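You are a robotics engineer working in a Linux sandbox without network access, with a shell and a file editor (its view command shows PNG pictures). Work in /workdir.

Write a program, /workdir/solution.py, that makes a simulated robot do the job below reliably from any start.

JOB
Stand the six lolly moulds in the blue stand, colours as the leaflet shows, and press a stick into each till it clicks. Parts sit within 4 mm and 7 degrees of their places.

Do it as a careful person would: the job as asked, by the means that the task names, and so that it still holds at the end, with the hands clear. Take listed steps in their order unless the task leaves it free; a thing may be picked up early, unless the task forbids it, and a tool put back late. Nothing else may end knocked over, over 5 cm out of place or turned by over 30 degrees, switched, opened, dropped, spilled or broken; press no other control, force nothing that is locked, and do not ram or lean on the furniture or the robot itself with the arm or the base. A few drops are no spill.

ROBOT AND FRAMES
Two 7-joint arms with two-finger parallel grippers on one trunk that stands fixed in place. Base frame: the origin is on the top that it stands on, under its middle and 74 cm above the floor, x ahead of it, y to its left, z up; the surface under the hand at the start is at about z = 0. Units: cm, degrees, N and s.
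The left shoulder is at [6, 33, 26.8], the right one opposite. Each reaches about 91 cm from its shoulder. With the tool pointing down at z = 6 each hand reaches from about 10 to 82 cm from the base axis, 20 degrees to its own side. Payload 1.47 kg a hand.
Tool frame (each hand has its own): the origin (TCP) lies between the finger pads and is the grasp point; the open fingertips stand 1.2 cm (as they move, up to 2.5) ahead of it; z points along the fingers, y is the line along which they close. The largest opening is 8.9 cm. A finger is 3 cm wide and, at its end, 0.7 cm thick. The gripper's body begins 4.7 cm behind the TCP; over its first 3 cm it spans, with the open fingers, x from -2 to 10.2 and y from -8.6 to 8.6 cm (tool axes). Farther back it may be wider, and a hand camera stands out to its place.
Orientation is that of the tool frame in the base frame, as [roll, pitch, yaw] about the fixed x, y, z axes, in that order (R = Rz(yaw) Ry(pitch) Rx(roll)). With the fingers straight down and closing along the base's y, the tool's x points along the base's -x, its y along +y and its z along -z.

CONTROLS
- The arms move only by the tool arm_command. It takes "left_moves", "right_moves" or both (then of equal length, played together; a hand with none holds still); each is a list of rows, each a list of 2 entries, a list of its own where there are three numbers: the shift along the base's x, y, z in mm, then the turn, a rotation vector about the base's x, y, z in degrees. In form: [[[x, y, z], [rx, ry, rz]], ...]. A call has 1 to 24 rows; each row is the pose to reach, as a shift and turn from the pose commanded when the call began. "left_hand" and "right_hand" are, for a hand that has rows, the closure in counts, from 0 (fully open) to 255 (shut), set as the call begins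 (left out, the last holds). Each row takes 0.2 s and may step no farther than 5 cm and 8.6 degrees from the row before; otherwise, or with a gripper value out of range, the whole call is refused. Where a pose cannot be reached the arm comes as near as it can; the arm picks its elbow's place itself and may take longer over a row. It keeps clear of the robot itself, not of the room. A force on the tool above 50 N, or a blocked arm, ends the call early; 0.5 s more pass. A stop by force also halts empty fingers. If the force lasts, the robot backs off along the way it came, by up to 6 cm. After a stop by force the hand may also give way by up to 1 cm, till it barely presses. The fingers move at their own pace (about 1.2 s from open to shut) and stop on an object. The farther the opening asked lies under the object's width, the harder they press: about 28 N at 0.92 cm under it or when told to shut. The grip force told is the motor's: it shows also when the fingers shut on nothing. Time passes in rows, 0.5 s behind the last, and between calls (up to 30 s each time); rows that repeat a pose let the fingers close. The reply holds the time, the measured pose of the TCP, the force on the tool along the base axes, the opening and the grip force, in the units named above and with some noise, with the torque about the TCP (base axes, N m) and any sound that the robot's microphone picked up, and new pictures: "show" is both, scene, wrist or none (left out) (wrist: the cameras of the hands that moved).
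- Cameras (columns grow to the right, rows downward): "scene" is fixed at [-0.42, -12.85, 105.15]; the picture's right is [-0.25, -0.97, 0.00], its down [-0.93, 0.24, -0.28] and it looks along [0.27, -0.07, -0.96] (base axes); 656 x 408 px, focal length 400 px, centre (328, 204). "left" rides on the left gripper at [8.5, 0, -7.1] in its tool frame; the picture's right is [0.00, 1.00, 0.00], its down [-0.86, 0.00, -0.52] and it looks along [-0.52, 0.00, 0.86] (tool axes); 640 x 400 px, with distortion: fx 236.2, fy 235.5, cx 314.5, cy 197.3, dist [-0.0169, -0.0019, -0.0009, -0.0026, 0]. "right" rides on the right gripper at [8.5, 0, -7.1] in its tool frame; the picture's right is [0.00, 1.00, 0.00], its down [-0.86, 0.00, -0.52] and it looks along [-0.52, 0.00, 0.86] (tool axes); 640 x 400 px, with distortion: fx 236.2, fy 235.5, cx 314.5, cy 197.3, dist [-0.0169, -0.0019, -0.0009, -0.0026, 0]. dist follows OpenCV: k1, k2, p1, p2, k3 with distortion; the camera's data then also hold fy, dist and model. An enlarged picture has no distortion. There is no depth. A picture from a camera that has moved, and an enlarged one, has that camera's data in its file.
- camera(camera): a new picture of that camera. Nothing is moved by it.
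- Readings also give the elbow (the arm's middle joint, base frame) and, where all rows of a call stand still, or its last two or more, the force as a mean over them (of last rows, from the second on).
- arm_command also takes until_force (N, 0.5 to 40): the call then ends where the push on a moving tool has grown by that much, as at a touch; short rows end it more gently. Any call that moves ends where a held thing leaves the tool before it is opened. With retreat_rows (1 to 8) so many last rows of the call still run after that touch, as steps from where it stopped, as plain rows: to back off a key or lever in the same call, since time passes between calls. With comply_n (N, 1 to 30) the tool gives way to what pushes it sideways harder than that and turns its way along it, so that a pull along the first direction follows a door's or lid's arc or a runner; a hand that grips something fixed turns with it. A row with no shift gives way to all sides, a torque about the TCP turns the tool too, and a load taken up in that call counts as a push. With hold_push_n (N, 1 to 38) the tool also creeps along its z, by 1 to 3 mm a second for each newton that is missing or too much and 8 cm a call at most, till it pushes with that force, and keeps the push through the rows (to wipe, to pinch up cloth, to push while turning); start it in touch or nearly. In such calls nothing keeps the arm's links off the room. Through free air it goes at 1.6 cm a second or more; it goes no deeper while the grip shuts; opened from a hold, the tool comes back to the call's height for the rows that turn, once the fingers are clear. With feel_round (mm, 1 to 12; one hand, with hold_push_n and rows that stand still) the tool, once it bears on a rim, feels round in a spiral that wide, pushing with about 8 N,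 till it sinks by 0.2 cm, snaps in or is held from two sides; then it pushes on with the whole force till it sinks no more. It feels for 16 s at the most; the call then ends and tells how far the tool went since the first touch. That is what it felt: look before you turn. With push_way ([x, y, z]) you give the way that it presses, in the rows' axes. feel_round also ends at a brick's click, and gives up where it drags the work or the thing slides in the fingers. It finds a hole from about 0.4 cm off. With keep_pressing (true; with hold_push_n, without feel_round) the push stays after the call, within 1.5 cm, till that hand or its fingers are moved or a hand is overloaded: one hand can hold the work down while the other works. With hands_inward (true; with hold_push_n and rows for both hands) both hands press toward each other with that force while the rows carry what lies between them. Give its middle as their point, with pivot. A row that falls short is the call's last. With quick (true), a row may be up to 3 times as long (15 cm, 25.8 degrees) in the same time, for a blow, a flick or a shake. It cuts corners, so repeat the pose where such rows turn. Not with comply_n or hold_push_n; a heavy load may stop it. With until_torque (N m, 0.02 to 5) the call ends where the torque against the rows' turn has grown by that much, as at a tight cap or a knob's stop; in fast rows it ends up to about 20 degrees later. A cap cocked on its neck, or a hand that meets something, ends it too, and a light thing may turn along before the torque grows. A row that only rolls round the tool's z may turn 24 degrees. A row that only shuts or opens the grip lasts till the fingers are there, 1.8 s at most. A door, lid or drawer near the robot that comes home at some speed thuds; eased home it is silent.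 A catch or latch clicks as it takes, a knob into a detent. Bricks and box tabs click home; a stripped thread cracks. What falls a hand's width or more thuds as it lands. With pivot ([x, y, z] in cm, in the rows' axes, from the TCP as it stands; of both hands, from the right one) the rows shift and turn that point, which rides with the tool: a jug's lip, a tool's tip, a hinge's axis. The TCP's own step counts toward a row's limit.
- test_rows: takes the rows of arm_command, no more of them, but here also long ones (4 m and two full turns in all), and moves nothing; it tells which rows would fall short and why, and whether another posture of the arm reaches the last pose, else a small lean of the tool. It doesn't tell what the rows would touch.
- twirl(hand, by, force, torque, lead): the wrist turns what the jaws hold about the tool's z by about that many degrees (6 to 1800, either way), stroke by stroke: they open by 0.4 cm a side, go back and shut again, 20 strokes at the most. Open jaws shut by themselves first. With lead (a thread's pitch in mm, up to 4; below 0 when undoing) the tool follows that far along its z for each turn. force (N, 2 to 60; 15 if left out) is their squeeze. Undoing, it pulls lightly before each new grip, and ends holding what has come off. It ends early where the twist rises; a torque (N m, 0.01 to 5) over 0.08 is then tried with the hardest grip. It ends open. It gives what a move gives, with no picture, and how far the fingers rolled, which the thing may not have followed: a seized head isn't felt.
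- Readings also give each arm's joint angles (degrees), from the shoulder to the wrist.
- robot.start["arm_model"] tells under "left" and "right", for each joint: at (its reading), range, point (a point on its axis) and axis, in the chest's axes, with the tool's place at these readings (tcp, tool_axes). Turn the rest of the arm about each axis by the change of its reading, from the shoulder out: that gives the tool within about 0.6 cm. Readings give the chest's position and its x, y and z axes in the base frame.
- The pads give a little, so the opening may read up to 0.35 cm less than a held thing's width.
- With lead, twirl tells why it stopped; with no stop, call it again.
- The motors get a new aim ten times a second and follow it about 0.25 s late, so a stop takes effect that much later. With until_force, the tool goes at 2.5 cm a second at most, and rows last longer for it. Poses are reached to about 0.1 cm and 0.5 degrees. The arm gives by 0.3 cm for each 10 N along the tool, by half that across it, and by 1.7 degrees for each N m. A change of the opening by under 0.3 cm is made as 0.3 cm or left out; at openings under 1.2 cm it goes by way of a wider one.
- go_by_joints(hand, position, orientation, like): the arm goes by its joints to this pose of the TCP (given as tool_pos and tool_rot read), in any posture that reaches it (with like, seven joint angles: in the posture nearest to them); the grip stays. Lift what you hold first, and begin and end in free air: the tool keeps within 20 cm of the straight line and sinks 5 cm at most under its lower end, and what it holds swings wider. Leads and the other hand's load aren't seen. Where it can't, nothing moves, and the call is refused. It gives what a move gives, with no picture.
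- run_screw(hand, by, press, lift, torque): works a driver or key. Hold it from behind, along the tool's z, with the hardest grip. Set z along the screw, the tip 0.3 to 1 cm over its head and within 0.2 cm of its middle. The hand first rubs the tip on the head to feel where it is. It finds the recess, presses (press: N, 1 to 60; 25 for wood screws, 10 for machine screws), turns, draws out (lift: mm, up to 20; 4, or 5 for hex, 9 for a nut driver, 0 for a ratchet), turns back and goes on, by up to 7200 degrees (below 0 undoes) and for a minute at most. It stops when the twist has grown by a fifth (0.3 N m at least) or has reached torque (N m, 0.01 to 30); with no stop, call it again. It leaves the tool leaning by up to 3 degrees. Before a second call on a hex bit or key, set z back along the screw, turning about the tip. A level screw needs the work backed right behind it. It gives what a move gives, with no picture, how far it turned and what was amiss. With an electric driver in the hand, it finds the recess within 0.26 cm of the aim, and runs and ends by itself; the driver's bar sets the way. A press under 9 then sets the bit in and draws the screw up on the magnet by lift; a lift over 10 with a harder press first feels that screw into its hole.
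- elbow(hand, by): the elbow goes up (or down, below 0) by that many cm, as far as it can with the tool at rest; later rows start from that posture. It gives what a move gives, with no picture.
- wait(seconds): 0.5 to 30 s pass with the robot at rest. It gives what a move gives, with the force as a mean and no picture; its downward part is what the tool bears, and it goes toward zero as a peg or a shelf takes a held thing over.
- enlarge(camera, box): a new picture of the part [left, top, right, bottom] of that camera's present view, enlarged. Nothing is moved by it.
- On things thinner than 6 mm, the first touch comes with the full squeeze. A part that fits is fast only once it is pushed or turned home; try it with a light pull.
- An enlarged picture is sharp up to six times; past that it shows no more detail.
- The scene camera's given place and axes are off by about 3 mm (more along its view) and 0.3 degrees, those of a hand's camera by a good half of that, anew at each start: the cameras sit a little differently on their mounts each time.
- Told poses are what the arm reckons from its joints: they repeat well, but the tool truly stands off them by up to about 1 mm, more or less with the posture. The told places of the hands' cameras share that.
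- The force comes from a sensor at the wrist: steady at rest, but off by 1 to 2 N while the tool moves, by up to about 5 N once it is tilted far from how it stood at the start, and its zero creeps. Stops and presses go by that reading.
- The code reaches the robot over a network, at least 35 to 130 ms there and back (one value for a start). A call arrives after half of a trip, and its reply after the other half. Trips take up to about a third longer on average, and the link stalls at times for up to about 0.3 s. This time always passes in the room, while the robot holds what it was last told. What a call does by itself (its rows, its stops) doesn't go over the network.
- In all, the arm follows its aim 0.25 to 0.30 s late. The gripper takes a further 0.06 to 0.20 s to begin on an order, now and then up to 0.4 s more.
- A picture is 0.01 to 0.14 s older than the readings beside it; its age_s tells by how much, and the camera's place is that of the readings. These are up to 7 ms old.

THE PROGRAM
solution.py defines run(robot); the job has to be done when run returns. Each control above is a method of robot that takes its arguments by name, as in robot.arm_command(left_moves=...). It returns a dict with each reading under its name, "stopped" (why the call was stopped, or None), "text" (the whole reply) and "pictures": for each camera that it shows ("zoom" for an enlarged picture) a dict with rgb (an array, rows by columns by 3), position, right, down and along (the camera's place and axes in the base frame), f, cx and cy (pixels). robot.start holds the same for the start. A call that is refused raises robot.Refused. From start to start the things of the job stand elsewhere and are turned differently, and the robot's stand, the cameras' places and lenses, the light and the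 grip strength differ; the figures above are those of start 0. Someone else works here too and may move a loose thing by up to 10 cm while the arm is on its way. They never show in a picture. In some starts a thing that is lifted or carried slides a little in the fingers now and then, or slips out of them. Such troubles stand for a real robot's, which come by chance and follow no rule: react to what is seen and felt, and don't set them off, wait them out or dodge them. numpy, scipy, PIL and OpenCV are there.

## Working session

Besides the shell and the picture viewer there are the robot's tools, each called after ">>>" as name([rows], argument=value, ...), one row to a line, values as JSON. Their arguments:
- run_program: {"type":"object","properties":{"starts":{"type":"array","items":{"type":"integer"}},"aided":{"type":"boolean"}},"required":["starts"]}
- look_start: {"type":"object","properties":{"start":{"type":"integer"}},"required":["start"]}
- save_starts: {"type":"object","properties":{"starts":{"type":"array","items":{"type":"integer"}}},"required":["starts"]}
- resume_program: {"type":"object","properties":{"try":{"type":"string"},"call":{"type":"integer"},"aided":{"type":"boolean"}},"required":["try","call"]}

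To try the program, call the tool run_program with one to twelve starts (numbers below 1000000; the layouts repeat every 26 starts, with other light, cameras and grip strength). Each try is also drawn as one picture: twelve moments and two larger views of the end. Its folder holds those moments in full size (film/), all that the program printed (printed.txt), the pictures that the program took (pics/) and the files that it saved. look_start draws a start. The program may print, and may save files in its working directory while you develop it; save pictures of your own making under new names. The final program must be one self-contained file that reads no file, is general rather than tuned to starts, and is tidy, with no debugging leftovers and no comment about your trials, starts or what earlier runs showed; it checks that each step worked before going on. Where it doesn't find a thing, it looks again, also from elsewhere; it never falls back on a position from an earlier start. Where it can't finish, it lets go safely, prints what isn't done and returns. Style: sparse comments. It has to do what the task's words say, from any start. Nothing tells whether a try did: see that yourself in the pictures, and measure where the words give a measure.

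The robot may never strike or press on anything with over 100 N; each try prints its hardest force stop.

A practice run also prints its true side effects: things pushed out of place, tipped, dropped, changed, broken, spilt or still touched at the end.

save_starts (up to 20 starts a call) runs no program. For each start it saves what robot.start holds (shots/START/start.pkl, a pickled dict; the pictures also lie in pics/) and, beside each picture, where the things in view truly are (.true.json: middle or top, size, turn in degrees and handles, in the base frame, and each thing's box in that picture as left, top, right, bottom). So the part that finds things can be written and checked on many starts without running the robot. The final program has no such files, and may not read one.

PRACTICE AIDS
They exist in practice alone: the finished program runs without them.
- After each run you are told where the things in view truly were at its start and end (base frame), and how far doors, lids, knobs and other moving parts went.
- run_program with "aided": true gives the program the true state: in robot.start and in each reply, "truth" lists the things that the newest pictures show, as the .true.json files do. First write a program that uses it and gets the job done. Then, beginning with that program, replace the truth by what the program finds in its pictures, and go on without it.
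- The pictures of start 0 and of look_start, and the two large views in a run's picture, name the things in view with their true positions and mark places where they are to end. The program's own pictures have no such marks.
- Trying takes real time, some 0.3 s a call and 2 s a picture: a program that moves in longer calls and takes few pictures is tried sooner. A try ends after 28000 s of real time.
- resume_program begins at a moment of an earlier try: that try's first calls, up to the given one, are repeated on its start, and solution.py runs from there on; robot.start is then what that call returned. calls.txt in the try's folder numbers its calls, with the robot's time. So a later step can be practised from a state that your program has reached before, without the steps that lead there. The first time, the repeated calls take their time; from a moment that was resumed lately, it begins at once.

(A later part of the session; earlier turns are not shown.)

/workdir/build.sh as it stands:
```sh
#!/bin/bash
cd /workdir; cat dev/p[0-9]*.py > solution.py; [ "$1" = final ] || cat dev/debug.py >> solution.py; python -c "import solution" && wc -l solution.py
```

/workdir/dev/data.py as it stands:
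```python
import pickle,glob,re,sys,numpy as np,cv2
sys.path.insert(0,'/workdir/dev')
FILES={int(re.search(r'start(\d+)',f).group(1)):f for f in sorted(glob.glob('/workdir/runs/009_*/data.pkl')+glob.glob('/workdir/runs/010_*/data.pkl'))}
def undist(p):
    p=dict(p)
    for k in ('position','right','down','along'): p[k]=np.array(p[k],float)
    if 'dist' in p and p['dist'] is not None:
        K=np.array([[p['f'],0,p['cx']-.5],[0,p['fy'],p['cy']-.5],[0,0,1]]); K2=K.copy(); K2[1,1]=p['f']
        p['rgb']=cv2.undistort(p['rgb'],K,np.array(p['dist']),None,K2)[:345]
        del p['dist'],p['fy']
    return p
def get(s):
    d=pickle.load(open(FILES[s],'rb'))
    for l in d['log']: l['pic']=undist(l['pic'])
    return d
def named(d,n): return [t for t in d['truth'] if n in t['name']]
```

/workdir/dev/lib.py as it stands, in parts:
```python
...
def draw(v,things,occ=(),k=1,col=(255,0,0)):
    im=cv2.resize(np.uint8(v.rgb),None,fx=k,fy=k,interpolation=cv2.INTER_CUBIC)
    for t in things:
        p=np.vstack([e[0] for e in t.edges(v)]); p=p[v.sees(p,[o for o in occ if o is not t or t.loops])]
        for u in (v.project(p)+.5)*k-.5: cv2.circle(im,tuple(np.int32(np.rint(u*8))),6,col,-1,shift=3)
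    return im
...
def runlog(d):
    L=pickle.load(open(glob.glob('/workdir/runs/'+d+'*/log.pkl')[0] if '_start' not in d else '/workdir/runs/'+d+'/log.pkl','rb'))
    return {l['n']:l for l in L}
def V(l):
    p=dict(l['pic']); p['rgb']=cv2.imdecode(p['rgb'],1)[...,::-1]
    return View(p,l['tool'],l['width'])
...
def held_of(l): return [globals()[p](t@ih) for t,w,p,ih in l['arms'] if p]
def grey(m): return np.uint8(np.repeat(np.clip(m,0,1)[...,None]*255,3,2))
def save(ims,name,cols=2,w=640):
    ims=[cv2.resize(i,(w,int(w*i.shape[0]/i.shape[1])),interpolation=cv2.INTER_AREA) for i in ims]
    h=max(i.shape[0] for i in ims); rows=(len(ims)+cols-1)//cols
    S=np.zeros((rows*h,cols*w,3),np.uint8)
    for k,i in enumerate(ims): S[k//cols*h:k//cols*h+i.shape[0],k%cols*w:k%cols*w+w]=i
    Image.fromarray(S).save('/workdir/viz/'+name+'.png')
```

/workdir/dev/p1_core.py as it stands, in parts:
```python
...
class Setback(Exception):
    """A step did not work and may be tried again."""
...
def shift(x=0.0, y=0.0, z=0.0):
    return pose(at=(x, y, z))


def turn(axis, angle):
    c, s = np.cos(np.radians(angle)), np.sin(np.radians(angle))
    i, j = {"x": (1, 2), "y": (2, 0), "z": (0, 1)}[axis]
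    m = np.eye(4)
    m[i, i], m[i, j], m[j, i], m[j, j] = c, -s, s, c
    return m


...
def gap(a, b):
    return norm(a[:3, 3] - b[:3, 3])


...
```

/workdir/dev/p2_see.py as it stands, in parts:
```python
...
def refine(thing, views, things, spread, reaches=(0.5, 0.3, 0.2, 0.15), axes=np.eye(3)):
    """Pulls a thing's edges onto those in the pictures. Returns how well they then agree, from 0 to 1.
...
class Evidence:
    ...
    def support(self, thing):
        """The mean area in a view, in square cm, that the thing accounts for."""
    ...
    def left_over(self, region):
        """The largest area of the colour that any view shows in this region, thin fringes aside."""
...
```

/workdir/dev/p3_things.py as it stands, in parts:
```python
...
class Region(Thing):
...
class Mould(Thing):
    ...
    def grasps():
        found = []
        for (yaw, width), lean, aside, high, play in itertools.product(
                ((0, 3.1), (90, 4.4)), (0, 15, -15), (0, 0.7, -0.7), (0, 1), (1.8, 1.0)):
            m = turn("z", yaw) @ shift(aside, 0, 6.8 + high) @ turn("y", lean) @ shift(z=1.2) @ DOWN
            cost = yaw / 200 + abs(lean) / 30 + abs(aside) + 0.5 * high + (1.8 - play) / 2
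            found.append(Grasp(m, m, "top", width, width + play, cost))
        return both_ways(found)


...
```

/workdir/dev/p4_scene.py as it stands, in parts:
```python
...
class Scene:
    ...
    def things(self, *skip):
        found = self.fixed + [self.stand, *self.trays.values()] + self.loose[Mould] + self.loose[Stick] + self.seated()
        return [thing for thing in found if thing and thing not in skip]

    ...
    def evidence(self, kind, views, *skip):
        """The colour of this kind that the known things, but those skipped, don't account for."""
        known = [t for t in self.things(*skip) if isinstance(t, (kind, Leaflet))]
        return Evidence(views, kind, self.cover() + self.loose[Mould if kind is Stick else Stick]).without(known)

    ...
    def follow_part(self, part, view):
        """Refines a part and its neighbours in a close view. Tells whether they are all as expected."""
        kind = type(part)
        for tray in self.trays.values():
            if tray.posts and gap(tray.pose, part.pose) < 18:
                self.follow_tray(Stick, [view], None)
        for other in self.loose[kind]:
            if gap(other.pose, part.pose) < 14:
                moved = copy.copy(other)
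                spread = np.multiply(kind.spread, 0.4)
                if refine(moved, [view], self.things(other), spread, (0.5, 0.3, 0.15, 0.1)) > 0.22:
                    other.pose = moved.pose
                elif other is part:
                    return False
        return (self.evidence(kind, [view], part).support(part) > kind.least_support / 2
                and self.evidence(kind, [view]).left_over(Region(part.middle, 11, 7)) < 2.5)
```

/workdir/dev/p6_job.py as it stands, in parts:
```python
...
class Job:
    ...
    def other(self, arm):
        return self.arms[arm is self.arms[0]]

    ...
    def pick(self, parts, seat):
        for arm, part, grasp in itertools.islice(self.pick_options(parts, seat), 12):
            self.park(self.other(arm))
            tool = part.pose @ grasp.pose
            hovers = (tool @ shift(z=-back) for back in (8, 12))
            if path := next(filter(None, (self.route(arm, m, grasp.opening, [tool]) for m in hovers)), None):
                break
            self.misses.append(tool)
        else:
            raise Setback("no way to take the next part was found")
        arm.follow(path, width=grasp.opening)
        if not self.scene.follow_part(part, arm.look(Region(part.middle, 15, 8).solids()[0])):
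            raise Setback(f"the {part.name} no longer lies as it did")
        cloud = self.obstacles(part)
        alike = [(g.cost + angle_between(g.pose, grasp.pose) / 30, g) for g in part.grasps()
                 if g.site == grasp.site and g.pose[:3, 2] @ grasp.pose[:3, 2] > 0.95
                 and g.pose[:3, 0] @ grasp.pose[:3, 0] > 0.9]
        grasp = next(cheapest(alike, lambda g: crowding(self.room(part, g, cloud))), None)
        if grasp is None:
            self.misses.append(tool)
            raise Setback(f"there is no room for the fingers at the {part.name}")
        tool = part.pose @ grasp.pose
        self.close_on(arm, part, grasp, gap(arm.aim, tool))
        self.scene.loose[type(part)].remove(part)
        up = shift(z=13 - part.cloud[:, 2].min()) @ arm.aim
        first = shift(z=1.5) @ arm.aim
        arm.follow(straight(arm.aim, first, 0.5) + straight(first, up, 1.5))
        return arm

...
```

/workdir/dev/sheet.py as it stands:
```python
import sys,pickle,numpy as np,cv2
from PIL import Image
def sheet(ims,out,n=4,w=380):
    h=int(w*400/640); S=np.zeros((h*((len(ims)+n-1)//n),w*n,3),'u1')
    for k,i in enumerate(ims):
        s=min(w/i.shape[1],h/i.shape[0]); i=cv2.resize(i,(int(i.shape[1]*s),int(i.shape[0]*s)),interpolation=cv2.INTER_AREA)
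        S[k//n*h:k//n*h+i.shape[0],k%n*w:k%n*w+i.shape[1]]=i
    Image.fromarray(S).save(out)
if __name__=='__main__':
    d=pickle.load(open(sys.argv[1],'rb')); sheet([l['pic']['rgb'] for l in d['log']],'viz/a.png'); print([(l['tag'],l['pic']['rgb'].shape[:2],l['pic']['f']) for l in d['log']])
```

```bash
cd /workdir && sed -n 15,50p runs/013_start1/log.txt | cut -c1-200; head -42 runs/013_start1/moves.txt | cut -c1-330 | awk '!/fall short/ || n++<1'
```

```text
#55 follow mould True (43.78 -1.81 0.58 y92 t0.2) err [-0.03  0.09  0.08] t0.2 sup 13.8 left 0.0 Mo0.53 Mo0.46 Mo0.53 Mo0.60 Mo0.43
#58 closed right top 3.1 open 4.9 cost 0.00 room 1.00 w 3.04 (43.76 -1.89 8.59 y92 t179.8) j7 -49.1 wt 52 F [0.1, 0.0, 0.1]
#62 held right top d [0.03 0.01 1.89] [-0.6 -0.7  0.2] err [ 0.08  0.07 -0.02] t-0.3 31 Mo0.25 Mo0.19 Mo0.19 Mo0.34 Mo0.22 Mo0.19
#62 stand True (35.36 -30.26 -0.01 y-152 t0.0) St0.62
#62 aim 0 (43.37 -30.07 10.68 y28 t179.1) 
   #65 right uf 4 stopped in row 11 (right hand): the force on the tool changed by as much as was asked; the [] [43.4, -30.04, 10.68] [-0.1, -0.1, 0.3] w 3.07
#67 ======== done mould 0 clock 117.6
#70 follow mould True (35.46 -6.63 0.52 y50 t0.1) err [-0.04  0.17  0.02] t0.1 sup 6.4 left 0.0 Mo0.37 Mo0.33 Mo0.56 Mo0.48
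#73 closed right top 4.4 open 6.2 cost 0.45 room 1.00 w 4.37 (35.45 -6.67 8.52 y-40 t179.9) j7 81.9 wt -82 F [0.2, -0.2, 0.1]
#77 held right top d [-0.01  0.    0.08] [ 0.1  0.1 -0. ] err [-0.01  0.06 -0.07] t0.0 1 Mo0.42
#77 stand True (35.36 -30.21 -0.02 y-152 t0.0) St0.59
#77 aim 3 (40.01 -23.65 8.86 y-62 t179.8) 
   #80 right uf 4 stopped in row 11 (right hand): the force on the tool changed by as much as was asked; the [] [40.03, -23.62, 8.84] [0.2, -0.3, 0.5] w 4.37
#82 ======== done mould 3 clock 144.9
#86 follow mould True (40.43 -10.64 0.57 y85 t0.0) err [0.04 0.06 0.07] t0.0 sup 10.2 left 0.0 Mo0.51
#89 closed right top 3.1 open 4.9 cost 0.00 room 1.00 w 3.04 (40.45 -10.65 8.57 y85 t179.7) j7 -51.6 wt 52 F [0.4, -0.1, 0.1]
#93 held right top d [ 0.03 -0.02  0.01] [-0.4  0.   0.3] err [0.04 0.03 0.06] t0.3 1 Mo0.55
#93 stand True (35.38 -30.28 0.04 y-152 t0.1) St0.58
#93 aim 1 (37.06 -33.50 8.85 y28 t179.6) 
   #96 right uf 4 stopped in row 9 (right hand): the force on the tool changed by as much as was asked; the  [] [37.09, -33.52, 8.88] [0.3, -0.2, 0.2] w 3.04
#98 ======== done mould 1 clock 175.8
#101 follow mould False (37.39 5.36 0.54 y149 t0.1) err [0.09 0.05 0.04] t0.1 sup -1.9 left 0.0 Mo0.52 Mo0.53 Mo0.34
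Trying again: the mould no longer lies as it did.
#110 found mould [ 15.75  56.06 -14.87  18.15] 
     (27.77 -2.88 0.52 y42 t0.1) s16.6 q0.50 -17.807562 
     (44.05 6.19 0.55 y81 t0.1) s15.1 q0.53 -17.34777 
     (37.35 5.35 0.52 y149 t0.0) s6.6 q0.48 77.28513
#114 follow mould False (37.34 5.39 0.52 y148 t0.0) err [0.04 0.09 0.02] t0.0 sup -1.9 left 0.0 Mo0.52 Mo0.53 Mo0.35
Trying again: the mould no longer lies as it did.
#123 found mould [ 15.79  56.07 -14.84  18.17] 
     (27.78 -2.87 0.52 y41 t0.2) s16.6 q0.49 -17.772305 
     (44.06 6.21 0.56 y81 t0.2) s15.2 q0.52 -17.305891 
     (37.36 5.36 0.48 y149 t0.1) s6.7 q0.48 76.73723
#127 follow mould False (37.32 5.42 0.49 y150 t0.1) err [ 0.02  0.12 -0.01] t0.1 sup -1.9 left 0.0 Mo0.52 Mo0.53 Mo0.34
Trying again: the mould no longer lies as it did.
Not done: the mould in the front row, middle.
#1 left 8 [24.85, 12.28, 37.92] [-180.0, 0.0, -179.9] j[43, -37, 3, 125, 2, 92, -135] el[-4, 42, 53] w8.87 F[0.2, -0.1, -0.1]
#2 right 6 [6.55, -60.93, 37.91] [-179.8, 0.0, -180.0] j[-79, -38, -6, 125, -4, 93, 96] el[3, -20, 53] w8.87 F[0.0, -0.1, -0.3]
#4 left 21 [26.86, 11.83, 39.7] [-176.1, -9.2, -53.9] j[8, -47, 22, 126, 17, 88, -28] el[-12, 33, 50] w8.87 F[0.3, -0.1, -0.4]
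#5 left 5 [27.22, 11.77, 39.97] [-179.9, -12.1, -30.2] j[1, -50, 25, 126, 21, 88, -9] el[-14, 31, 49] w8.87 F[0.6, -0.2, -0.3]
#8 left 9 [30.03, 8.97, 38.02] [-179.8, -52.0, -45.3] j[17, -72, 21, 160, 44, 43, -32] el[-20, 39, 41] w8.87 F[0.9, -0.3, -1.4]
#11 left 13 [25.32, 27.9, 40.07] [-179.9, -0.2, -15.0] j[-5, -52, 9, 127, 7, 104, -13] el[-14, 30, 49] w8.87 F[0.1, -0.5, -0.1]
#13 right 21 [26.22, -58.53, 38.79] [-172.7, -8.5, -50.9] j[-38, -36, -13, 124, -1, 82, 2] el[-5, -26, 53] w8.87 F[0.0, -0.1, -0.1]
#14 right 8 [32.01, -54.89, 39.0] [180.0, -15.0, -9.9] j[-24, -38, -14, 126, -2, 77, -27] el[-7, -28, 53] w8.87 F[-0.1, -0.4, -0.4]
#17 right 8 [39.96, -33.0, 39.0] [-179.9, -50.1, 0.0] j[-11, -66, 8, 159, 18, 38, -13] el[-18, -28, 43] w8.87 F[0.1, -0.2, -0.4]
#20 right 8 [38.74, -10.07, 39.03] [179.6, -50.1, 25.0] j[8, -54, 26, 152, 28, 30, -9] el[-15, -34, 48] w8.87 F[0.2, -0.1, -0.1]
#23 right 8 [34.33, -4.71, 39.08] [-179.9, -15.1, 9.8] j[-8, -36, 40, 117, 18, 77, 18] el[-7, -28, 53] w8.87 F[0.1, -0.1, -0.4]
#26 right 9 [37.94, -30.65, 37.99] [-179.7, -49.8, 4.1] j[-5, -72, 7, 162, 16, 40, -12] el[-20, -30, 41] w8.87 F[0.2, 0.0, -0.4]
#29 right 21 [36.7, -3.64, 30.79] [172.4, 4.9, 100.8] j[17, -15, 28, 119, -1, 71, -57] el[2, -32, 56] w8.87 F[0.1, -0.1, -0.1]
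#30 right 4 [34.48, 0.48, 29.66] [180.0, 4.8, 115.2] j[20, -7, 30, 112, -1, 76, -65] el[6, -30, 56] w8.87 F[0.0, -0.1, -0.1]
#33 right 14 [31.85, -7.13, 29.21] [-180.0, -17.0, 45.1] j[13, -40, 26, 143, 22, 59, -18] el[-9, -34, 52] w8.87 F[-0.1, 0.0, -0.4]
#36 right 14 [39.46, -4.3, 29.68] [-180.0, 5.0, -25.0] j[-9, -8, 45, 111, 10, 77, 57] el[6, -29, 56] w8.87 F[0.0, 0.2, -0.3]
#39 right 21 [30.31, -54.3, 29.4] [-178.9, 8.2, -149.6] j[-55, -34, 6, 137, 12, 74, 97] el[0, -23, 54] w8.87 F[0.3, -0.1, -0.2]
#40 right 2 [27.5, -56.09, 29.38] [-179.9, 9.2, -158.4] j[-58, -35, 4, 138, 11, 75, 100] el[0, -22, 54] w8.87 F[0.3, 0.0, -0.3]
#43 right 21 [27.83, -50.5, 29.24] [-178.5, -16.6, -42.9] j[-28, -57, -8, 153, -9, 66, 12] el[-14, -24, 47] w8.87 F[0.1, -0.1, -0.2]
#44 right 1 [27.72, -50.31, 29.2] [-179.8, -17.1, -38.8] j[-26, -58, -8, 154, -10, 66, 9] el[-14, -24, 47] w8.87 F[0.2, -0.1, -0.2]
#47 right 5 [36.8, -57.46, 29.36] [179.9, 9.0, -38.5] j[-22, -9, -15, 114, -2, 84, 2] el[6, -34, 56] w8.87 F[0.2, -0.1, -0.2]
#50 right 21 [33.47, -49.02, 29.35] [179.6, 8.4, 77.4] j[-2, -36, -17, 137, -19, 77, -90] el[-7, -34, 54] w8.87 F[-0.1, -0.1, -0.4]
#51 right 1 [33.29, -48.75, 29.4] [179.9, 9.3, 81.7] j[-1, -37, -17, 138, -20, 77, -92] el[-7, -34, 53] w8.87 F[-0.2, 0.0, -0.2]
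#54 right 18 [43.76, -1.83, 16.55] [179.9, -0.1, 92.8] j[28, 8, 12, 119, -2, 54, -52] el[13, -28, 55] w4.87 F[0.0, 0.0, -0.3]
#56 right 2 [43.72, -1.78, 16.56] [179.9, -0.2, 92.3] j[28, 8, 12, 119, -2, 54, -51] el[13, -28, 55] w4.87 F[0.1, -0.1, -0.3]
#57 right 16 [43.75, -1.9, 8.58] [179.9, -0.2, 92.3] j[28, 15, 11, 123, -4, 42, -50] el[17, -26, 54] w4.87 F[0.1, -0.1, -0.2]
#58 right 1 [43.76, -1.89, 8.59] [179.9, -0.2, 91.8] j[28, 15, 11, 123, -4, 42, -49] el[17, -26, 54] w3.04 F[0.1, 0.0, 0.1]
#59 right 11 [43.76, -1.88, 20.96] [179.9, -0.2, 91.8] j[27, 5, 13, 115, -1, 60, -52] el[12, -29, 56] w3.07 F[0.1, -0.1, -1.0]
#61 right 13 [43.27, -30.1, 20.77] [-179.8, -0.1, 28.0] j[8, -17, -3, 138, -1, 59, -23] el[2, -34, 56] w3.07 F[0.2, -0.3, -1.0]
#63 right 2 [43.36, -30.1, 19.66] [-179.4, -0.6, 28.1] j[8, -16, -4, 139, 0, 57, -24] el[3, -34, 56] w3.07 F[0.1, -0.1, -0.8]
#64 right 19 [43.41, -30.07, 11.34] [-179.4, -0.7, 28.1] j[8, -8, -4, 146, 0, 41, -24] el[7, -33, 56] w3.07 F[0.2, 0.0, -0.8]
#65 right 12 [43.4, -30.04, 10.68] [-179.3, -0.6, 28.6] j[8, -7, -4, 146, 1, 40, -25] el[8, -33, 56] w3.07 F[-0.1, -0.1, 0.3]
#66 right 1 [43.4, -30.04, 10.67] [-179.3, -0.6, 28.6] j[8, -7, -4, 146, 1, 40, -25] el[8, -33, 56] w4.93 F[0.0, -0.1, -0.3]
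#67 right 5 [43.33, -30.2, 19.69] [-179.4, -0.7, 28.6] j[8, -16, -4, 139, 0, 57, -24] el[3, -34, 56] w4.93 F[0.1, -0.3, -0.3]
#69 right 11 [35.47, -6.77, 16.45] [180.0, -0.1, -35.6] j[15, -11, 26, 138, 6, 51, 73] el[5, -31, 56] w6.2 F[0.2, -0.3, -0.1]
#71 right 2 [35.42, -6.66, 16.42] [-179.9, -0.1, -39.5] j[15, -11, 27, 138, 6, 51, 77] el[5, -31, 57] w6.2 F[0.2, -0.2, -0.2]
#72 right 16 [35.43, -6.68, 8.5] [179.9, 0.0, -40.0] j[14, 0, 28, 143, 0, 37, 82] el[10, -30, 56] w6.2 F[0.1, -0.4, -0.1]
#73 right 1 [35.45, -6.67, 8.52] [179.9, 0.0, -40.0] j[14, 0, 28, 143, 0, 37, 82] el[10, -30, 56] w4.37 F[0.2, -0.2, 0.1]
#74 right 11 [35.44, -6.64, 21.05] [179.9, 0.0, -40.0] j[15, -14, 26, 134, 7, 60, 76] el[3, -32, 56] w4.37 F[0.0, -0.2, -1.0]
#76 right 8 [39.99, -23.75, 20.81] [179.9, 0.1, -61.9] j[2, -22, 12, 142, 5, 60, 73] el[0, -32, 56] w4.37 F[0.0, -0.1, -0.8]
#78 right 3 [40.02, -23.63, 17.87] [179.9, 0.1, -61.9] j[2, -20, 12, 145, 5, 55, 73] el[1, -32, 56] w4.37 F[0.0, -0.3, -0.5]
#79 right 19 [40.04, -23.61, 9.48] [179.9, 0.1, -61.9] j[2, -9, 14, 151, 4, 38, 75] el[6, -32, 56] w4.37 F[0.1, -0.3, -0.4]
```

```bash
cd /workdir && cat > /tmp/a.py <<'E'
exec(open('/workdir/dev/lib.py').read())
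L=runlog('013_start1')
ims=[]
for n in (101,62):
    v=V(L[n]); ims+=[np.uint8(v.rgb),grey(v.maps['vivid']/5)]
save(ims,'a',2,560)
E
python /tmp/a.py
```

```text
(no output)
```

View /workdir/viz/a.png

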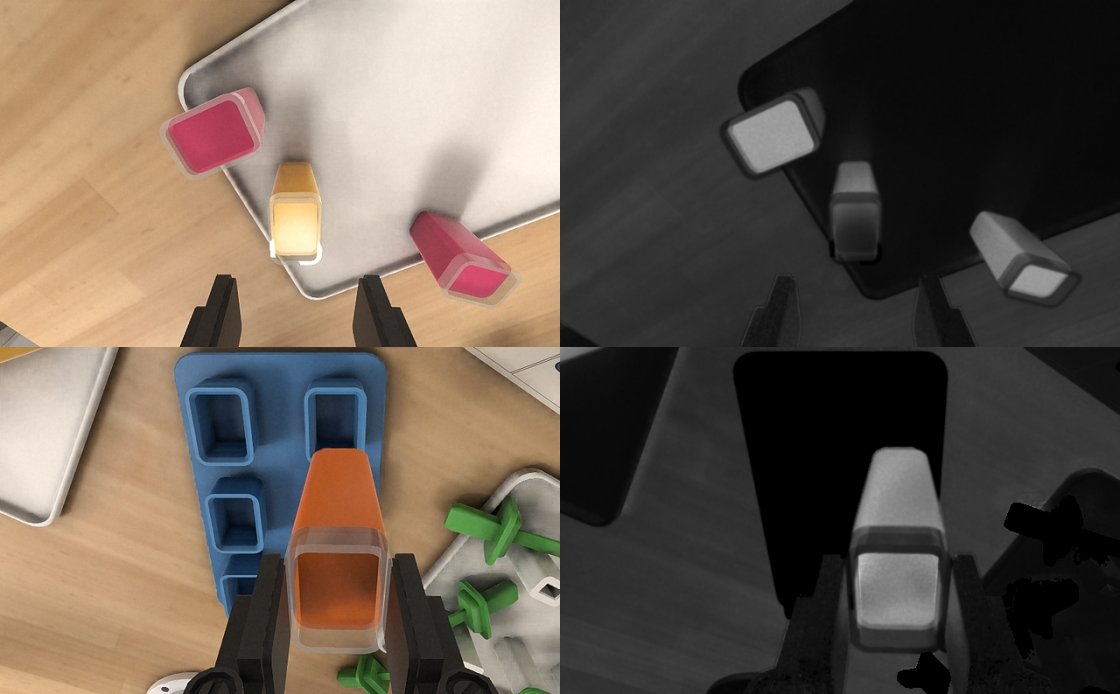

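```bash
cd /workdir && python - <<'E'
s=open('dev/p4_scene.py').read()
a=s.index("        for other in self.loose[kind]:\n            if gap(other.pose, part.pose) < 14:")
s=s[:a]+'''        for other in self.loose[kind]:
            if gap(other.pose, part.pose) < 14:
                moved, spread = copy.copy(other), np.multiply(kind.spread, 0.4)
                other.agreement = refine(moved, [view], self.things(other), spread, (0.5, 0.3, 0.15, 0.1))
                if other.agreement > 0.22:
                    other.pose = moved.pose
        coloured = self.evidence(kind, [view], part).support(part) > kind.least_support / 2
        return (part.agreement > (0.22 if coloured else 0.3)
                and self.evidence(kind, [view]).left_over(Region(part.middle, 11, 7)) < 2.5)
'''
open('dev/p4_scene.py','w').write(s)
s=open('dev/p3_things.py').read()
s=s.replace("m = turn(\"z\", yaw) @ shift(aside, 0, 6.8 + high)","m = turn(\"z\", yaw) @ shift(aside, 0, 6.0 + high)").replace("(0, 0.7, -0.7), (0, 1), (1.8, 1.0))","(0, 0.7, -0.7), (0, 0.9, 1.8), (1.8, 1.0))")
open('dev/p3_things.py','w').write(s)
s=open('dev/p6_job.py').read()
s=s.replace('''            raise Setback(f"the {part.name} no longer lies as it did")''','''            self.misses.append(tool)
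            raise Setback(f"the {part.name} no longer lies as it did")''')
open('dev/p6_job.py','w').write(s)
E
./build.sh
```

```text
1547 solution.py
```

>>> run_program(starts=[1], aided=true)

```text
start 1: the program ran to its end; ended at 733 s after 387 calls; force stops 0; side effects: none; picture: runs/014_start1/film.png
truly, at the start (base frame, cm): lolly stand middle [35.3, -30.3, 1.8], turned 28.0 degrees; carrot lolly mould middle [43.8, -1.9, 4.5], turned 92.0 degrees; mango lolly mould middle [40.4, -10.7, 4.5], turned -95.0 degrees; berry lolly mould middle [44.0, 6.1, 4.5], turned -100.0 degrees; carrot lolly mould middle [35.5, -6.8, 4.5], turned -125.0 degrees; mango lolly mould middle [37.3, 5.3, 4.5], turned -31.0 degrees; berry lolly mould middle [27.8, -2.9, 4.5], turned 42.0 degrees; lolly stick middle [42.1, -46.1, 2.6], turned -164.0 degrees; lolly stick middle [29.6, -67.0, 2.6], turned 14.0 degrees; lolly stick middle [37.5, -63.6, 2.6], turned -49.0 degrees; lolly stick middle [33.6, -48.0, 2.6], turned 45.0 degrees; lolly stick middle [30.8, -56.5, 6.0], turned -90.0 degrees; lolly stick middle [22.8, -46.5, 2.1], turned -116.0 degrees; white mould tray middle [36.0, -2.9, 0.7], turned -95.0 degrees; smoothie lollies leaflet middle [60.9, -29.0, 13.3], turned -92.0 degrees
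truly, at the end (base frame, cm): lolly stand middle [35.3, -30.3, 1.8], turned 28.0 degrees; carrot lolly mould middle [43.4, -30.1, 4.8], turned 28.0 degrees; mango lolly mould middle [37.1, -33.4, 4.8], turned -152.0 degrees; berry lolly mould middle [27.3, -30.4, 4.8], turned -152.0 degrees; carrot lolly mould middle [40.0, -23.8, 4.8], turned -152.0 degrees; mango lolly mould middle [33.6, -27.2, 4.8], turned 28.0 degrees; berry lolly mould middle [30.7, -36.9, 4.8], turned 29.0 degrees; lolly stick middle [37.1, -33.4, 7.9], turned 28.0 degrees; lolly stick middle [29.5, -67.0, 2.6], turned 14.0 degrees; lolly stick middle [37.5, -63.6, 2.6], turned -49.0 degrees; lolly stick middle [33.6, -48.0, 2.6], turned 45.0 degrees; lolly stick middle [43.4, -30.1, 7.9], turned 28.0 degrees; lolly stick middle [28.2, 2.9, 2.6], turned 13.0 degrees; white stick tray middle [35.8, -56.5, 3.1], turned -90.0 degrees
Trying again: the stick is not to be seen in the hand.
Trying again: no way to hand the stick over was found.
Trying again: stopped in row 6 (right hand): the held thing left the tool; the commanded pose is now the measu
Not done: the stick in the back row, right.
Not done: the stick in the front row, left.
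Not done: the stick in the front row, middle.
cpu 67 pics 64
```

```bash
cd /workdir && sed -i 's/print(.   #%d. % s.n, h, .uf., k.get(.until_force.), str(r\[.stopped.\])\[:90\]/print("   #%d" % s.n, h, "uf", k.get("until_force"), re.sub(r"stopped in |\\(.*?\\)|the force on the tool changed.*|the commanded.*", "", str(r["stopped"]))[:60]/' dev/debug.py; sed -n '/done mould 5/,$p' runs/014_start1/log.txt | cut -c1-220 | sed 's/the force on the tool changed by as much as was asked; the//' | grep -v "fall short"; grep -c "fall short" runs/014_start1/log.txt
```

```text
#143 ======== done mould 5 clock 271.8
#146 follow stick True (30.90 -56.48 6.85 y90 t1.6) err [ 0.09 -0.01  0.  ] t1.6 sup 17.8 left 0.0 St0.74 St0.58 St0.69 St0.53 St0.76
#149 closed right top 1.2 open 2.8 cost 0.00 room 1.00 w 1.21 (30.85 -56.35 10.05 y-90 t178.7) j7 52.1 wt -47 F [-0.1, -0.5, 0.1]
#153 held right top d [0.12 0.03 0.05] [ 0.2 -1.5  0. ] err [-0.05  0.02 -0.01] t-0.2 1 St0.61
#153 stand True (35.40 -30.28 0.15 y-152 t0.1) St0.62
#153 aim 0 (43.41 -30.04 12.16 y28 t178.6) Mo0.47
   #156 right uf 4 stopped in row 17 (right hand):  [] [43.44, -30.09, 12.11] [-0.4, -0.5, 1.0] w 1.21
   #157 right uf 12 stopped in row 9 (right hand):   ['heard: snap'] [43.41, -30.1, 11.98] [-1.0, -0.5, 0.9] w 1.21
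#159 ======== done stick 0 clock 306.6
#162 follow stick True (41.92 -45.29 2.31 y-164 t104.4) err [ 0.04  0.02 -0.08] t-0.6 sup 20.5 left 0.0 St0.73 St0.62 St0.57
#165 closed right flange 5.0 open 6.7 cost 0.85 room 0.81 w 4.99 (41.64 -44.23 4.05 y-74 t179.2) j7 54.3 wt -56 F [0.2, -0.2, 0.2]
#167 held right flange d [-0.03  0.04  0.01] [ 0.   0.1 -0.3] err [ 0.05  0.07 -0.12] t-0.6 1 St0.61
#175 held right flange d [-0.15  0.04 -0.01] [-0.3  1.   0.2] err [-0.11  0.02 -0.08] t-0.1 1 St0.46
#178 closed left blade 0.3 open 2.0 cost 0.18 room 1.00 w 0.31 (33.50 1.49 16.38 y-11 t139.1) j7 -33.2 wt 35 F [0.5, -1.0, -0.3]
Trying again: the stick is not to be seen in the hand.
   #187 left uf 3 stopped in row 13 (left hand):   [] [14.03, -10.01, 7.11] [0.4, -0.3, 1.1] w 0.31
#207 found stick [  9.99  48.84 -79.96 -34.11] 
     (36.94 -64.16 2.48 y131 t108.8) s21.1 q0.57  
     (22.12 -46.18 1.96 y-116 t108.9) s20.2 q0.58  
     (34.26 -48.62 2.46 y45 t108.7) s19.5 q0.59  
     (29.84 -67.86 2.46 y14 t107.3) s19.4 q0.58 
#218 found stick [  2.02  26.02 -17.64   6.36] 
     (36.94 -64.16 2.48 y131 t108.8) s21.1 q0.57  
     (22.12 -46.18 1.96 y-116 t108.9) s20.2 q0.58  
     (34.26 -48.62 2.46 y45 t108.7) s19.5 q0.59  
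     (29.84 -67.86 2.46 y14 t107.3) s19.4 q0.58  
     (14.06 -5.97 2.48 y90 t111.9) s14.9 q0.60 
#222 follow stick True (14.03 -5.99 2.46 y88 t112.5) err [ 0.04  0.13 -0.01] t0.5 sup 10.3 left 0.0 St0.64
#225 closed right blade 0.3 open 2.0 cost 0.00 room 1.00 w 0.31 (14.01 -9.32 5.38 y90 t172.5) j7 -39.7 wt 19 F [0.2, -0.7, -0.1]
#227 held right blade d [-0.14 -0.03  0.2 ] [-0.8 -0.5 -0.1] err [ 0.04 -0.09 -0.15] t1.0 1 St0.53
#234 held right blade d [-0.02  0.18 -0.08] [ 0.3  0.2 -2.4] err [ 0.1  -0.02  0.12] t-1.5 1 St0.39
#237 closed left flange 5.0 open 6.7 cost 0.40 room 1.00 w 4.99 (32.93 1.40 14.88 y-168 t135.7) j7 -175.8 wt -115 F [0.5, -0.4, -0.1]
#240 held left flange d [-0.15 -0.05  0.33] [-0.4  1.3 -0.5] err [ 0.22 -0.18 -0.14] t-0.4 1 St0.52
Trying again: no way to hand the stick over was found.
   #262 left uf 3 stopped in row 17 (left hand):   [] [14.01, -10.03, 3.78] [0.5, -0.7, 0.8] w 4.99
#281 found stick [ 10.    48.83 -79.99 -34.12] 
     (36.91 -64.16 2.47 y131 t108.7) s21.2 q0.57  
     (22.09 -46.18 1.93 y-116 t108.8) s20.4 q0.58  
     (34.25 -48.62 2.43 y45 t108.7) s19.5 q0.57  
     (29.82 -67.86 2.47 y14 t107.3) s19.4 q0.57 
#295 found stick [  2.05  26.05 -21.98   2.02] 
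     (36.91 -64.16 2.47 y131 t108.7) s21.2 q0.57  
     (22.09 -46.18 1.93 y-116 t108.8) s20.4 q0.58  
     (34.25 -48.62 2.43 y45 t108.7) s19.5 q0.57  
     (29.82 -67.86 2.47 y14 t107.3) s19.4 q0.57  
     (14.03 -9.33 1.89 y180 t108.7) s19.7 q0.58 
#299 follow stick True (14.03 -9.39 1.80 y180 t109.6) err [ 0.03  0.01 -0.02] t0.6 sup 17.6 left 0.0 St0.54
#302 closed right flange 5.0 open 6.7 cost 0.40 room 1.00 w 4.99 (14.10 -9.06 3.46 y90 t175.3) j7 -20.0 wt 18 F [-0.1, -0.9, 0.2]
#304 held right flange d [-0.03 -0.02  0.03] [-0.9 -0.1 -0.2] err [-0.   -0.02 -0.12] t0.7 1 St0.68
#310 held right flange d [-0.06 -0.04 -0.12] [-1.8  0.5  1.2] err [0.03 0.11 0.1 ] t1.2 1 St0.47
#313 closed left blade 0.3 open 2.0 cost 0.18 room 1.00 w 0.31 (28.99 1.56 16.31 y9 t137.5) j7 0.1 wt 67 F [0.0, -1.2, 0.2]
#316 held left blade d [-0.29 -0.06  0.57] [-0.3  2.5 -0.3] err [-0.08 -0.17 -0.24] t-0.5 1 St0.44
#324 held left blade d [-0.08 -0.06  0.08] [ 0.3 -0.3 -0.4] err [ 0.06  0.07 -0.02] t1.6 1 St0.71
#327 closed right top 1.2 open 2.8 cost 0.00 room 1.00 w 1.21 (31.07 -4.09 16.46 y90 t118.4) j7 -77.1 wt 41 F [0.2, -0.8, -0.3]
#330 held right top d [ 0.09 -0.02  0.02] [-0.3 -1.2  0.1] err [ 0.13  0.11 -0.05] t0.5 1 St0.62
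#337 held right top d [ 0.09 -0.04  0.03] [-0.5 -1.3 -0. ] err [-0.02  0.03 -0.08] t-0.9 1 St0.67
#337 stand True (35.41 -30.28 0.17 y-152 t0.1) St0.60
#337 aim 1 (37.04 -33.52 12.14 y29 t178.6) Mo0.46
   #340 right uf 4 stopped in row 17 (right hand):  [] [37.12, -33.5, 12.06] [-0.6, -1.4, 0.7] w 1.21
   #341 right uf 12 stopped in row 8 (right hand):   ['heard: snap'] [37.11, -33.56, 11.95] [-0.7, -1.6, 0.7] w 1.21
#343 ======== done stick 1 clock 650.1
#346 follow stick True (22.02 -46.16 1.82 y-116 t108.8) err [-0.06 -0.02 -0.  ] t-0.2 sup 20.7 left 0.0 St0.63 St0.73
#349 closed right flange 5.0 open 6.7 cost 0.64 room 0.86 w 4.99 (21.37 -45.81 3.67 y-26 t168.8) j7 16.5 wt 14 F [-0.1, -1.2, 0.1]
#351 held right flange d [-0.03  0.02  0.11] [0.3 0.2 0.3] err [-0.14  0.02 -0.18] t-0.1 1 St0.64
#358 held right flange d [-0.33 -0.01  0.01] [ 1.2  0.8 -0.3] err [ 0.08 -0.11 -0.29] t-0.7 1 St0.59
#361 closed left blade 1.15 open 2.8499999999999996 cost 0.99 room 1.00 w 1.21 (30.97 1.30 17.65 y-88 t120.8) j7 -132.9 wt -36 F [-0.2, -1.2, 0.1]
#364 held left blade d [-0.4  -0.01  0.39] [ -0.2 -12.    0.2] err [ 0.05  0.76 -1.  ] t-12.8 31 St0.32 St0.19 St0.11 St0.05 St0.13 St0.14
#375 held left blade d [ 0.34  0.01 -0.49] [-0.7  1.2  1. ] err [-0.02  0.25 -0.04] t0.4 31 St0.01 St0.04 St0.01 St0.01 St0.00 St0.02
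#378 closed right top 1.2 open 2.8 cost 0.00 room 1.00 w 1.21 (30.92 -3.77 15.11 y-0 t112.8) j7 -62.2 wt -49 F [-0.9, -1.8, 2.2]
#381 held right top d [-0.06  0.02  0.13] [ 0.1 -0.6  0.1] err [-0.13  0.28 -0.06] t0.4 1 St0.62
   #385 right uf None stopped in row 6 (right hand): the held thing left the tool; the commanded pose is now the [] [31.81, -5.4, 26.03] [-0.3, -1.3, -0.2] w 0.0
Trying again: stopped in row 6 (right hand): the held thing left the tool; the commanded pose is now the measured one.
Not done: the stick in the back row, right.
Not done: the stick in the front row, left.
Not done: the stick in the front row, middle.
Not done: the stick in the front row, right.
18
```

View /workdir/runs/014_start1/film.png

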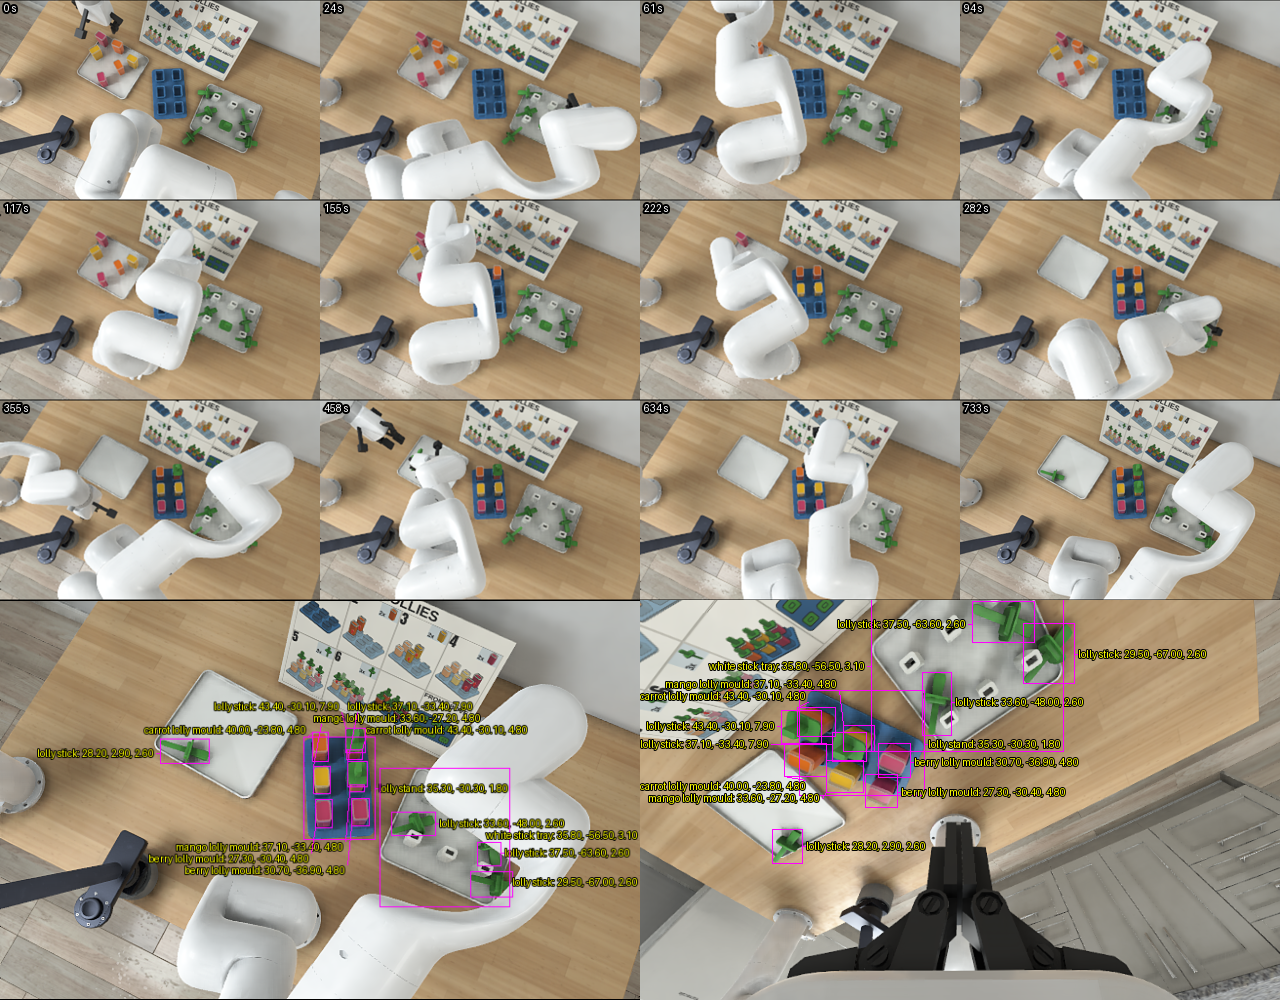

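```bash
cd /workdir && grep "fall short" runs/014_start1/moves.txt | sed -E 's/(, [0-9]+)+ /.. /; s/\[\[\[.*//' | cut -c1-260 | sed 's/hand would fall short//; s/(1 is at the shoulder)//' | head -20; grep -E "^#(23[0-9]|24[0-9]|25[0-9]) " runs/014_start1/moves.txt | grep -v short | cut -c1-130; cat > /tmp/a.py <<'E'
exec(open('/workdir/dev/lib.py').read())
L=runlog('014_start1'); print([n for n in L if n>160])
ims=[]
for n in (167,175,181,364,375,381):
    l=L[n]; v=V(l); ims+=[draw(v,held_of(l))]
save(ims,'a',3,420)
E
python /tmp/a.py
```

```text
#168 right : row 13.. (row 13: joint 7 at its end ; short by 0.5 cm and 43.0 degrees; another posture of the arm reaches the last pose) 
#169 right : row 13.. (row 13: joint 7 at its end ; short by 0.3 cm and 34.0 degrees; another posture of the arm reaches the last pose) 
#243 left : row 16.. (row 16: joint 2, 7 at its end ; short by 0.1 cm and 91.0 degrees; another posture of the arm reaches the last pose) 
#244 left : row 17.. (row 17: joint 2, 7 at its end ; short by 0.2 cm and 87.0 degrees; another posture of the arm reaches the last pose) 
#245 left : row 16.. (row 16: joint 2, 7 at its end ; short by 0.2 cm and 91.0 degrees; another posture of the arm reaches the last pose) 
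#246 left : row 17.. (row 17: joint 2, 7 at its end ; short by 0.2 cm and 87.0 degrees; another posture of the arm reaches the last pose) 
#247 left : row 15.. (row 15: joint 7 at its end ; short by 0.1 cm and 73.0 degrees; another posture of the arm reaches the last pose) 
#248 left : row 16.. (row 16: joint 2, 7 at its end ; short by 0.2 cm and 69.0 degrees; another posture of the arm reaches the last pose) 
#249 left : row 15.. (row 15: joint 7 at its end ; short by 0.2 cm and 73.0 degrees; another posture of the arm reaches the last pose) 
#250 left : row 16.. (row 16: joint 2, 7 at its end ; short by 0.2 cm and 70.0 degrees; another posture of the arm reaches the last pose) 
#251 left : row 15.. (row 15: joint 2, 7 at its end ; short by 0.1 cm and 82.0 degrees; another posture of the arm reaches the last pose) 
#252 left : row 16.. (row 16: joint 2, 7 at its end ; short by 0.2 cm and 78.0 degrees; another posture of the arm reaches the last pose) 
#253 left : row 15.. (row 15: joint 2, 7 at its end ; short by 0.1 cm and 82.0 degrees; another posture of the arm reaches the last pose) 
#254 left : row 16.. (row 16: joint 2, 7 at its end ; short by 0.2 cm and 78.0 degrees; another posture of the arm reaches the last pose) 
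#255 left : row 15.. (row 15: joint 2, 7 at its end ; short by 0.2 cm and 82.0 degrees; another posture of the arm reaches the last pose) 
#256 left : row 16.. (row 16: joint 2, 7 at its end ; short by 0.2 cm and 78.0 degrees; another posture of the arm reaches the last pose) 
#257 left : row 15.. (row 15: joint 2, 7 at its end ; short by 0.2 cm and 82.0 degrees; another posture of the arm reaches the last pose) 
#258 left : row 16.. (row 16: joint 2, 7 at its end ; short by 0.2 cm and 78.0 degrees; another posture of the arm reaches the last pose) 
#230 right 2 [29.17, -1.59, 15.33] [-134.6, 0.0, -0.1] j[16, -22, 27, 160, 87, 40, -27] el[-1, -33, 56] w0.31 F[-0.2, -0.9, -0.6]
#232 left 21 [35.57, 25.23, 28.51] [177.8, -26.4, -85.2] j[12, -37, -14, 143, 19, 73, -90] el[-7, 37, 53] w6.67 F[0.5, -0.5, 0.1]
#233 left 16 [32.9, 8.04, 20.94] [-135.6, -10.7, -169.1] j[52, -34, -25, 160, 45, 37, -171] el[0, 44, 54] w6.67 F[0.5, -0.9, -0.4]
#235 left 2 [32.55, 7.63, 21.43] [-136.2, -8.6, -167.7] j[51, -36, -22, 162, 45, 34, -168] el[-1, 45, 53] w6.67 F[0.6, -0.9, -0.4]
#236 left 19 [32.95, 1.35, 14.91] [-136.3, -8.3, -167.8] j[103, -29, -59, 158, 53, 7, -176] el[13, 44, 54] w6.67 F[1.0, -1.0, -0.2
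#237 left 1 [32.93, 1.4, 14.88] [-136.3, -8.3, -167.7] j[103, -29, -59, 159, 53, 7, -176] el[13, 44, 54] w4.99 F[0.5, -0.4, -0.1]
#238 right 1 [29.17, -1.61, 15.34] [-134.6, -0.1, -0.2] j[16, -22, 27, 160, 87, 40, -27] el[-1, -33, 56] w2.01 F[-0.2, -0.8, -0.1]
#239 right 5 [29.13, -8.71, 22.39] [-134.7, 0.1, 0.1] j[9, -43, 14, 163, 64, 60, -14] el[-10, -34, 52] w2.01 F[0.1, -0.7, -0.2]
#242 right 15 [30.54, -50.26, 39.0] [179.9, 0.0, -35.1] j[-27, -33, -6, 120, -3, 93, 4] el[-4, -28, 54] w2.01 F[0.1, -0.9, -0.3]
[162, 167, 175, 181, 196, 200, 203, 207, 211, 214, 218, 222, 227, 234, 240, 270, 274, 277, 281, 284, 288, 291, 295, 299, 304, 310, 316, 324, 330, 337, 346, 351, 358, 364, 375, 381]
```

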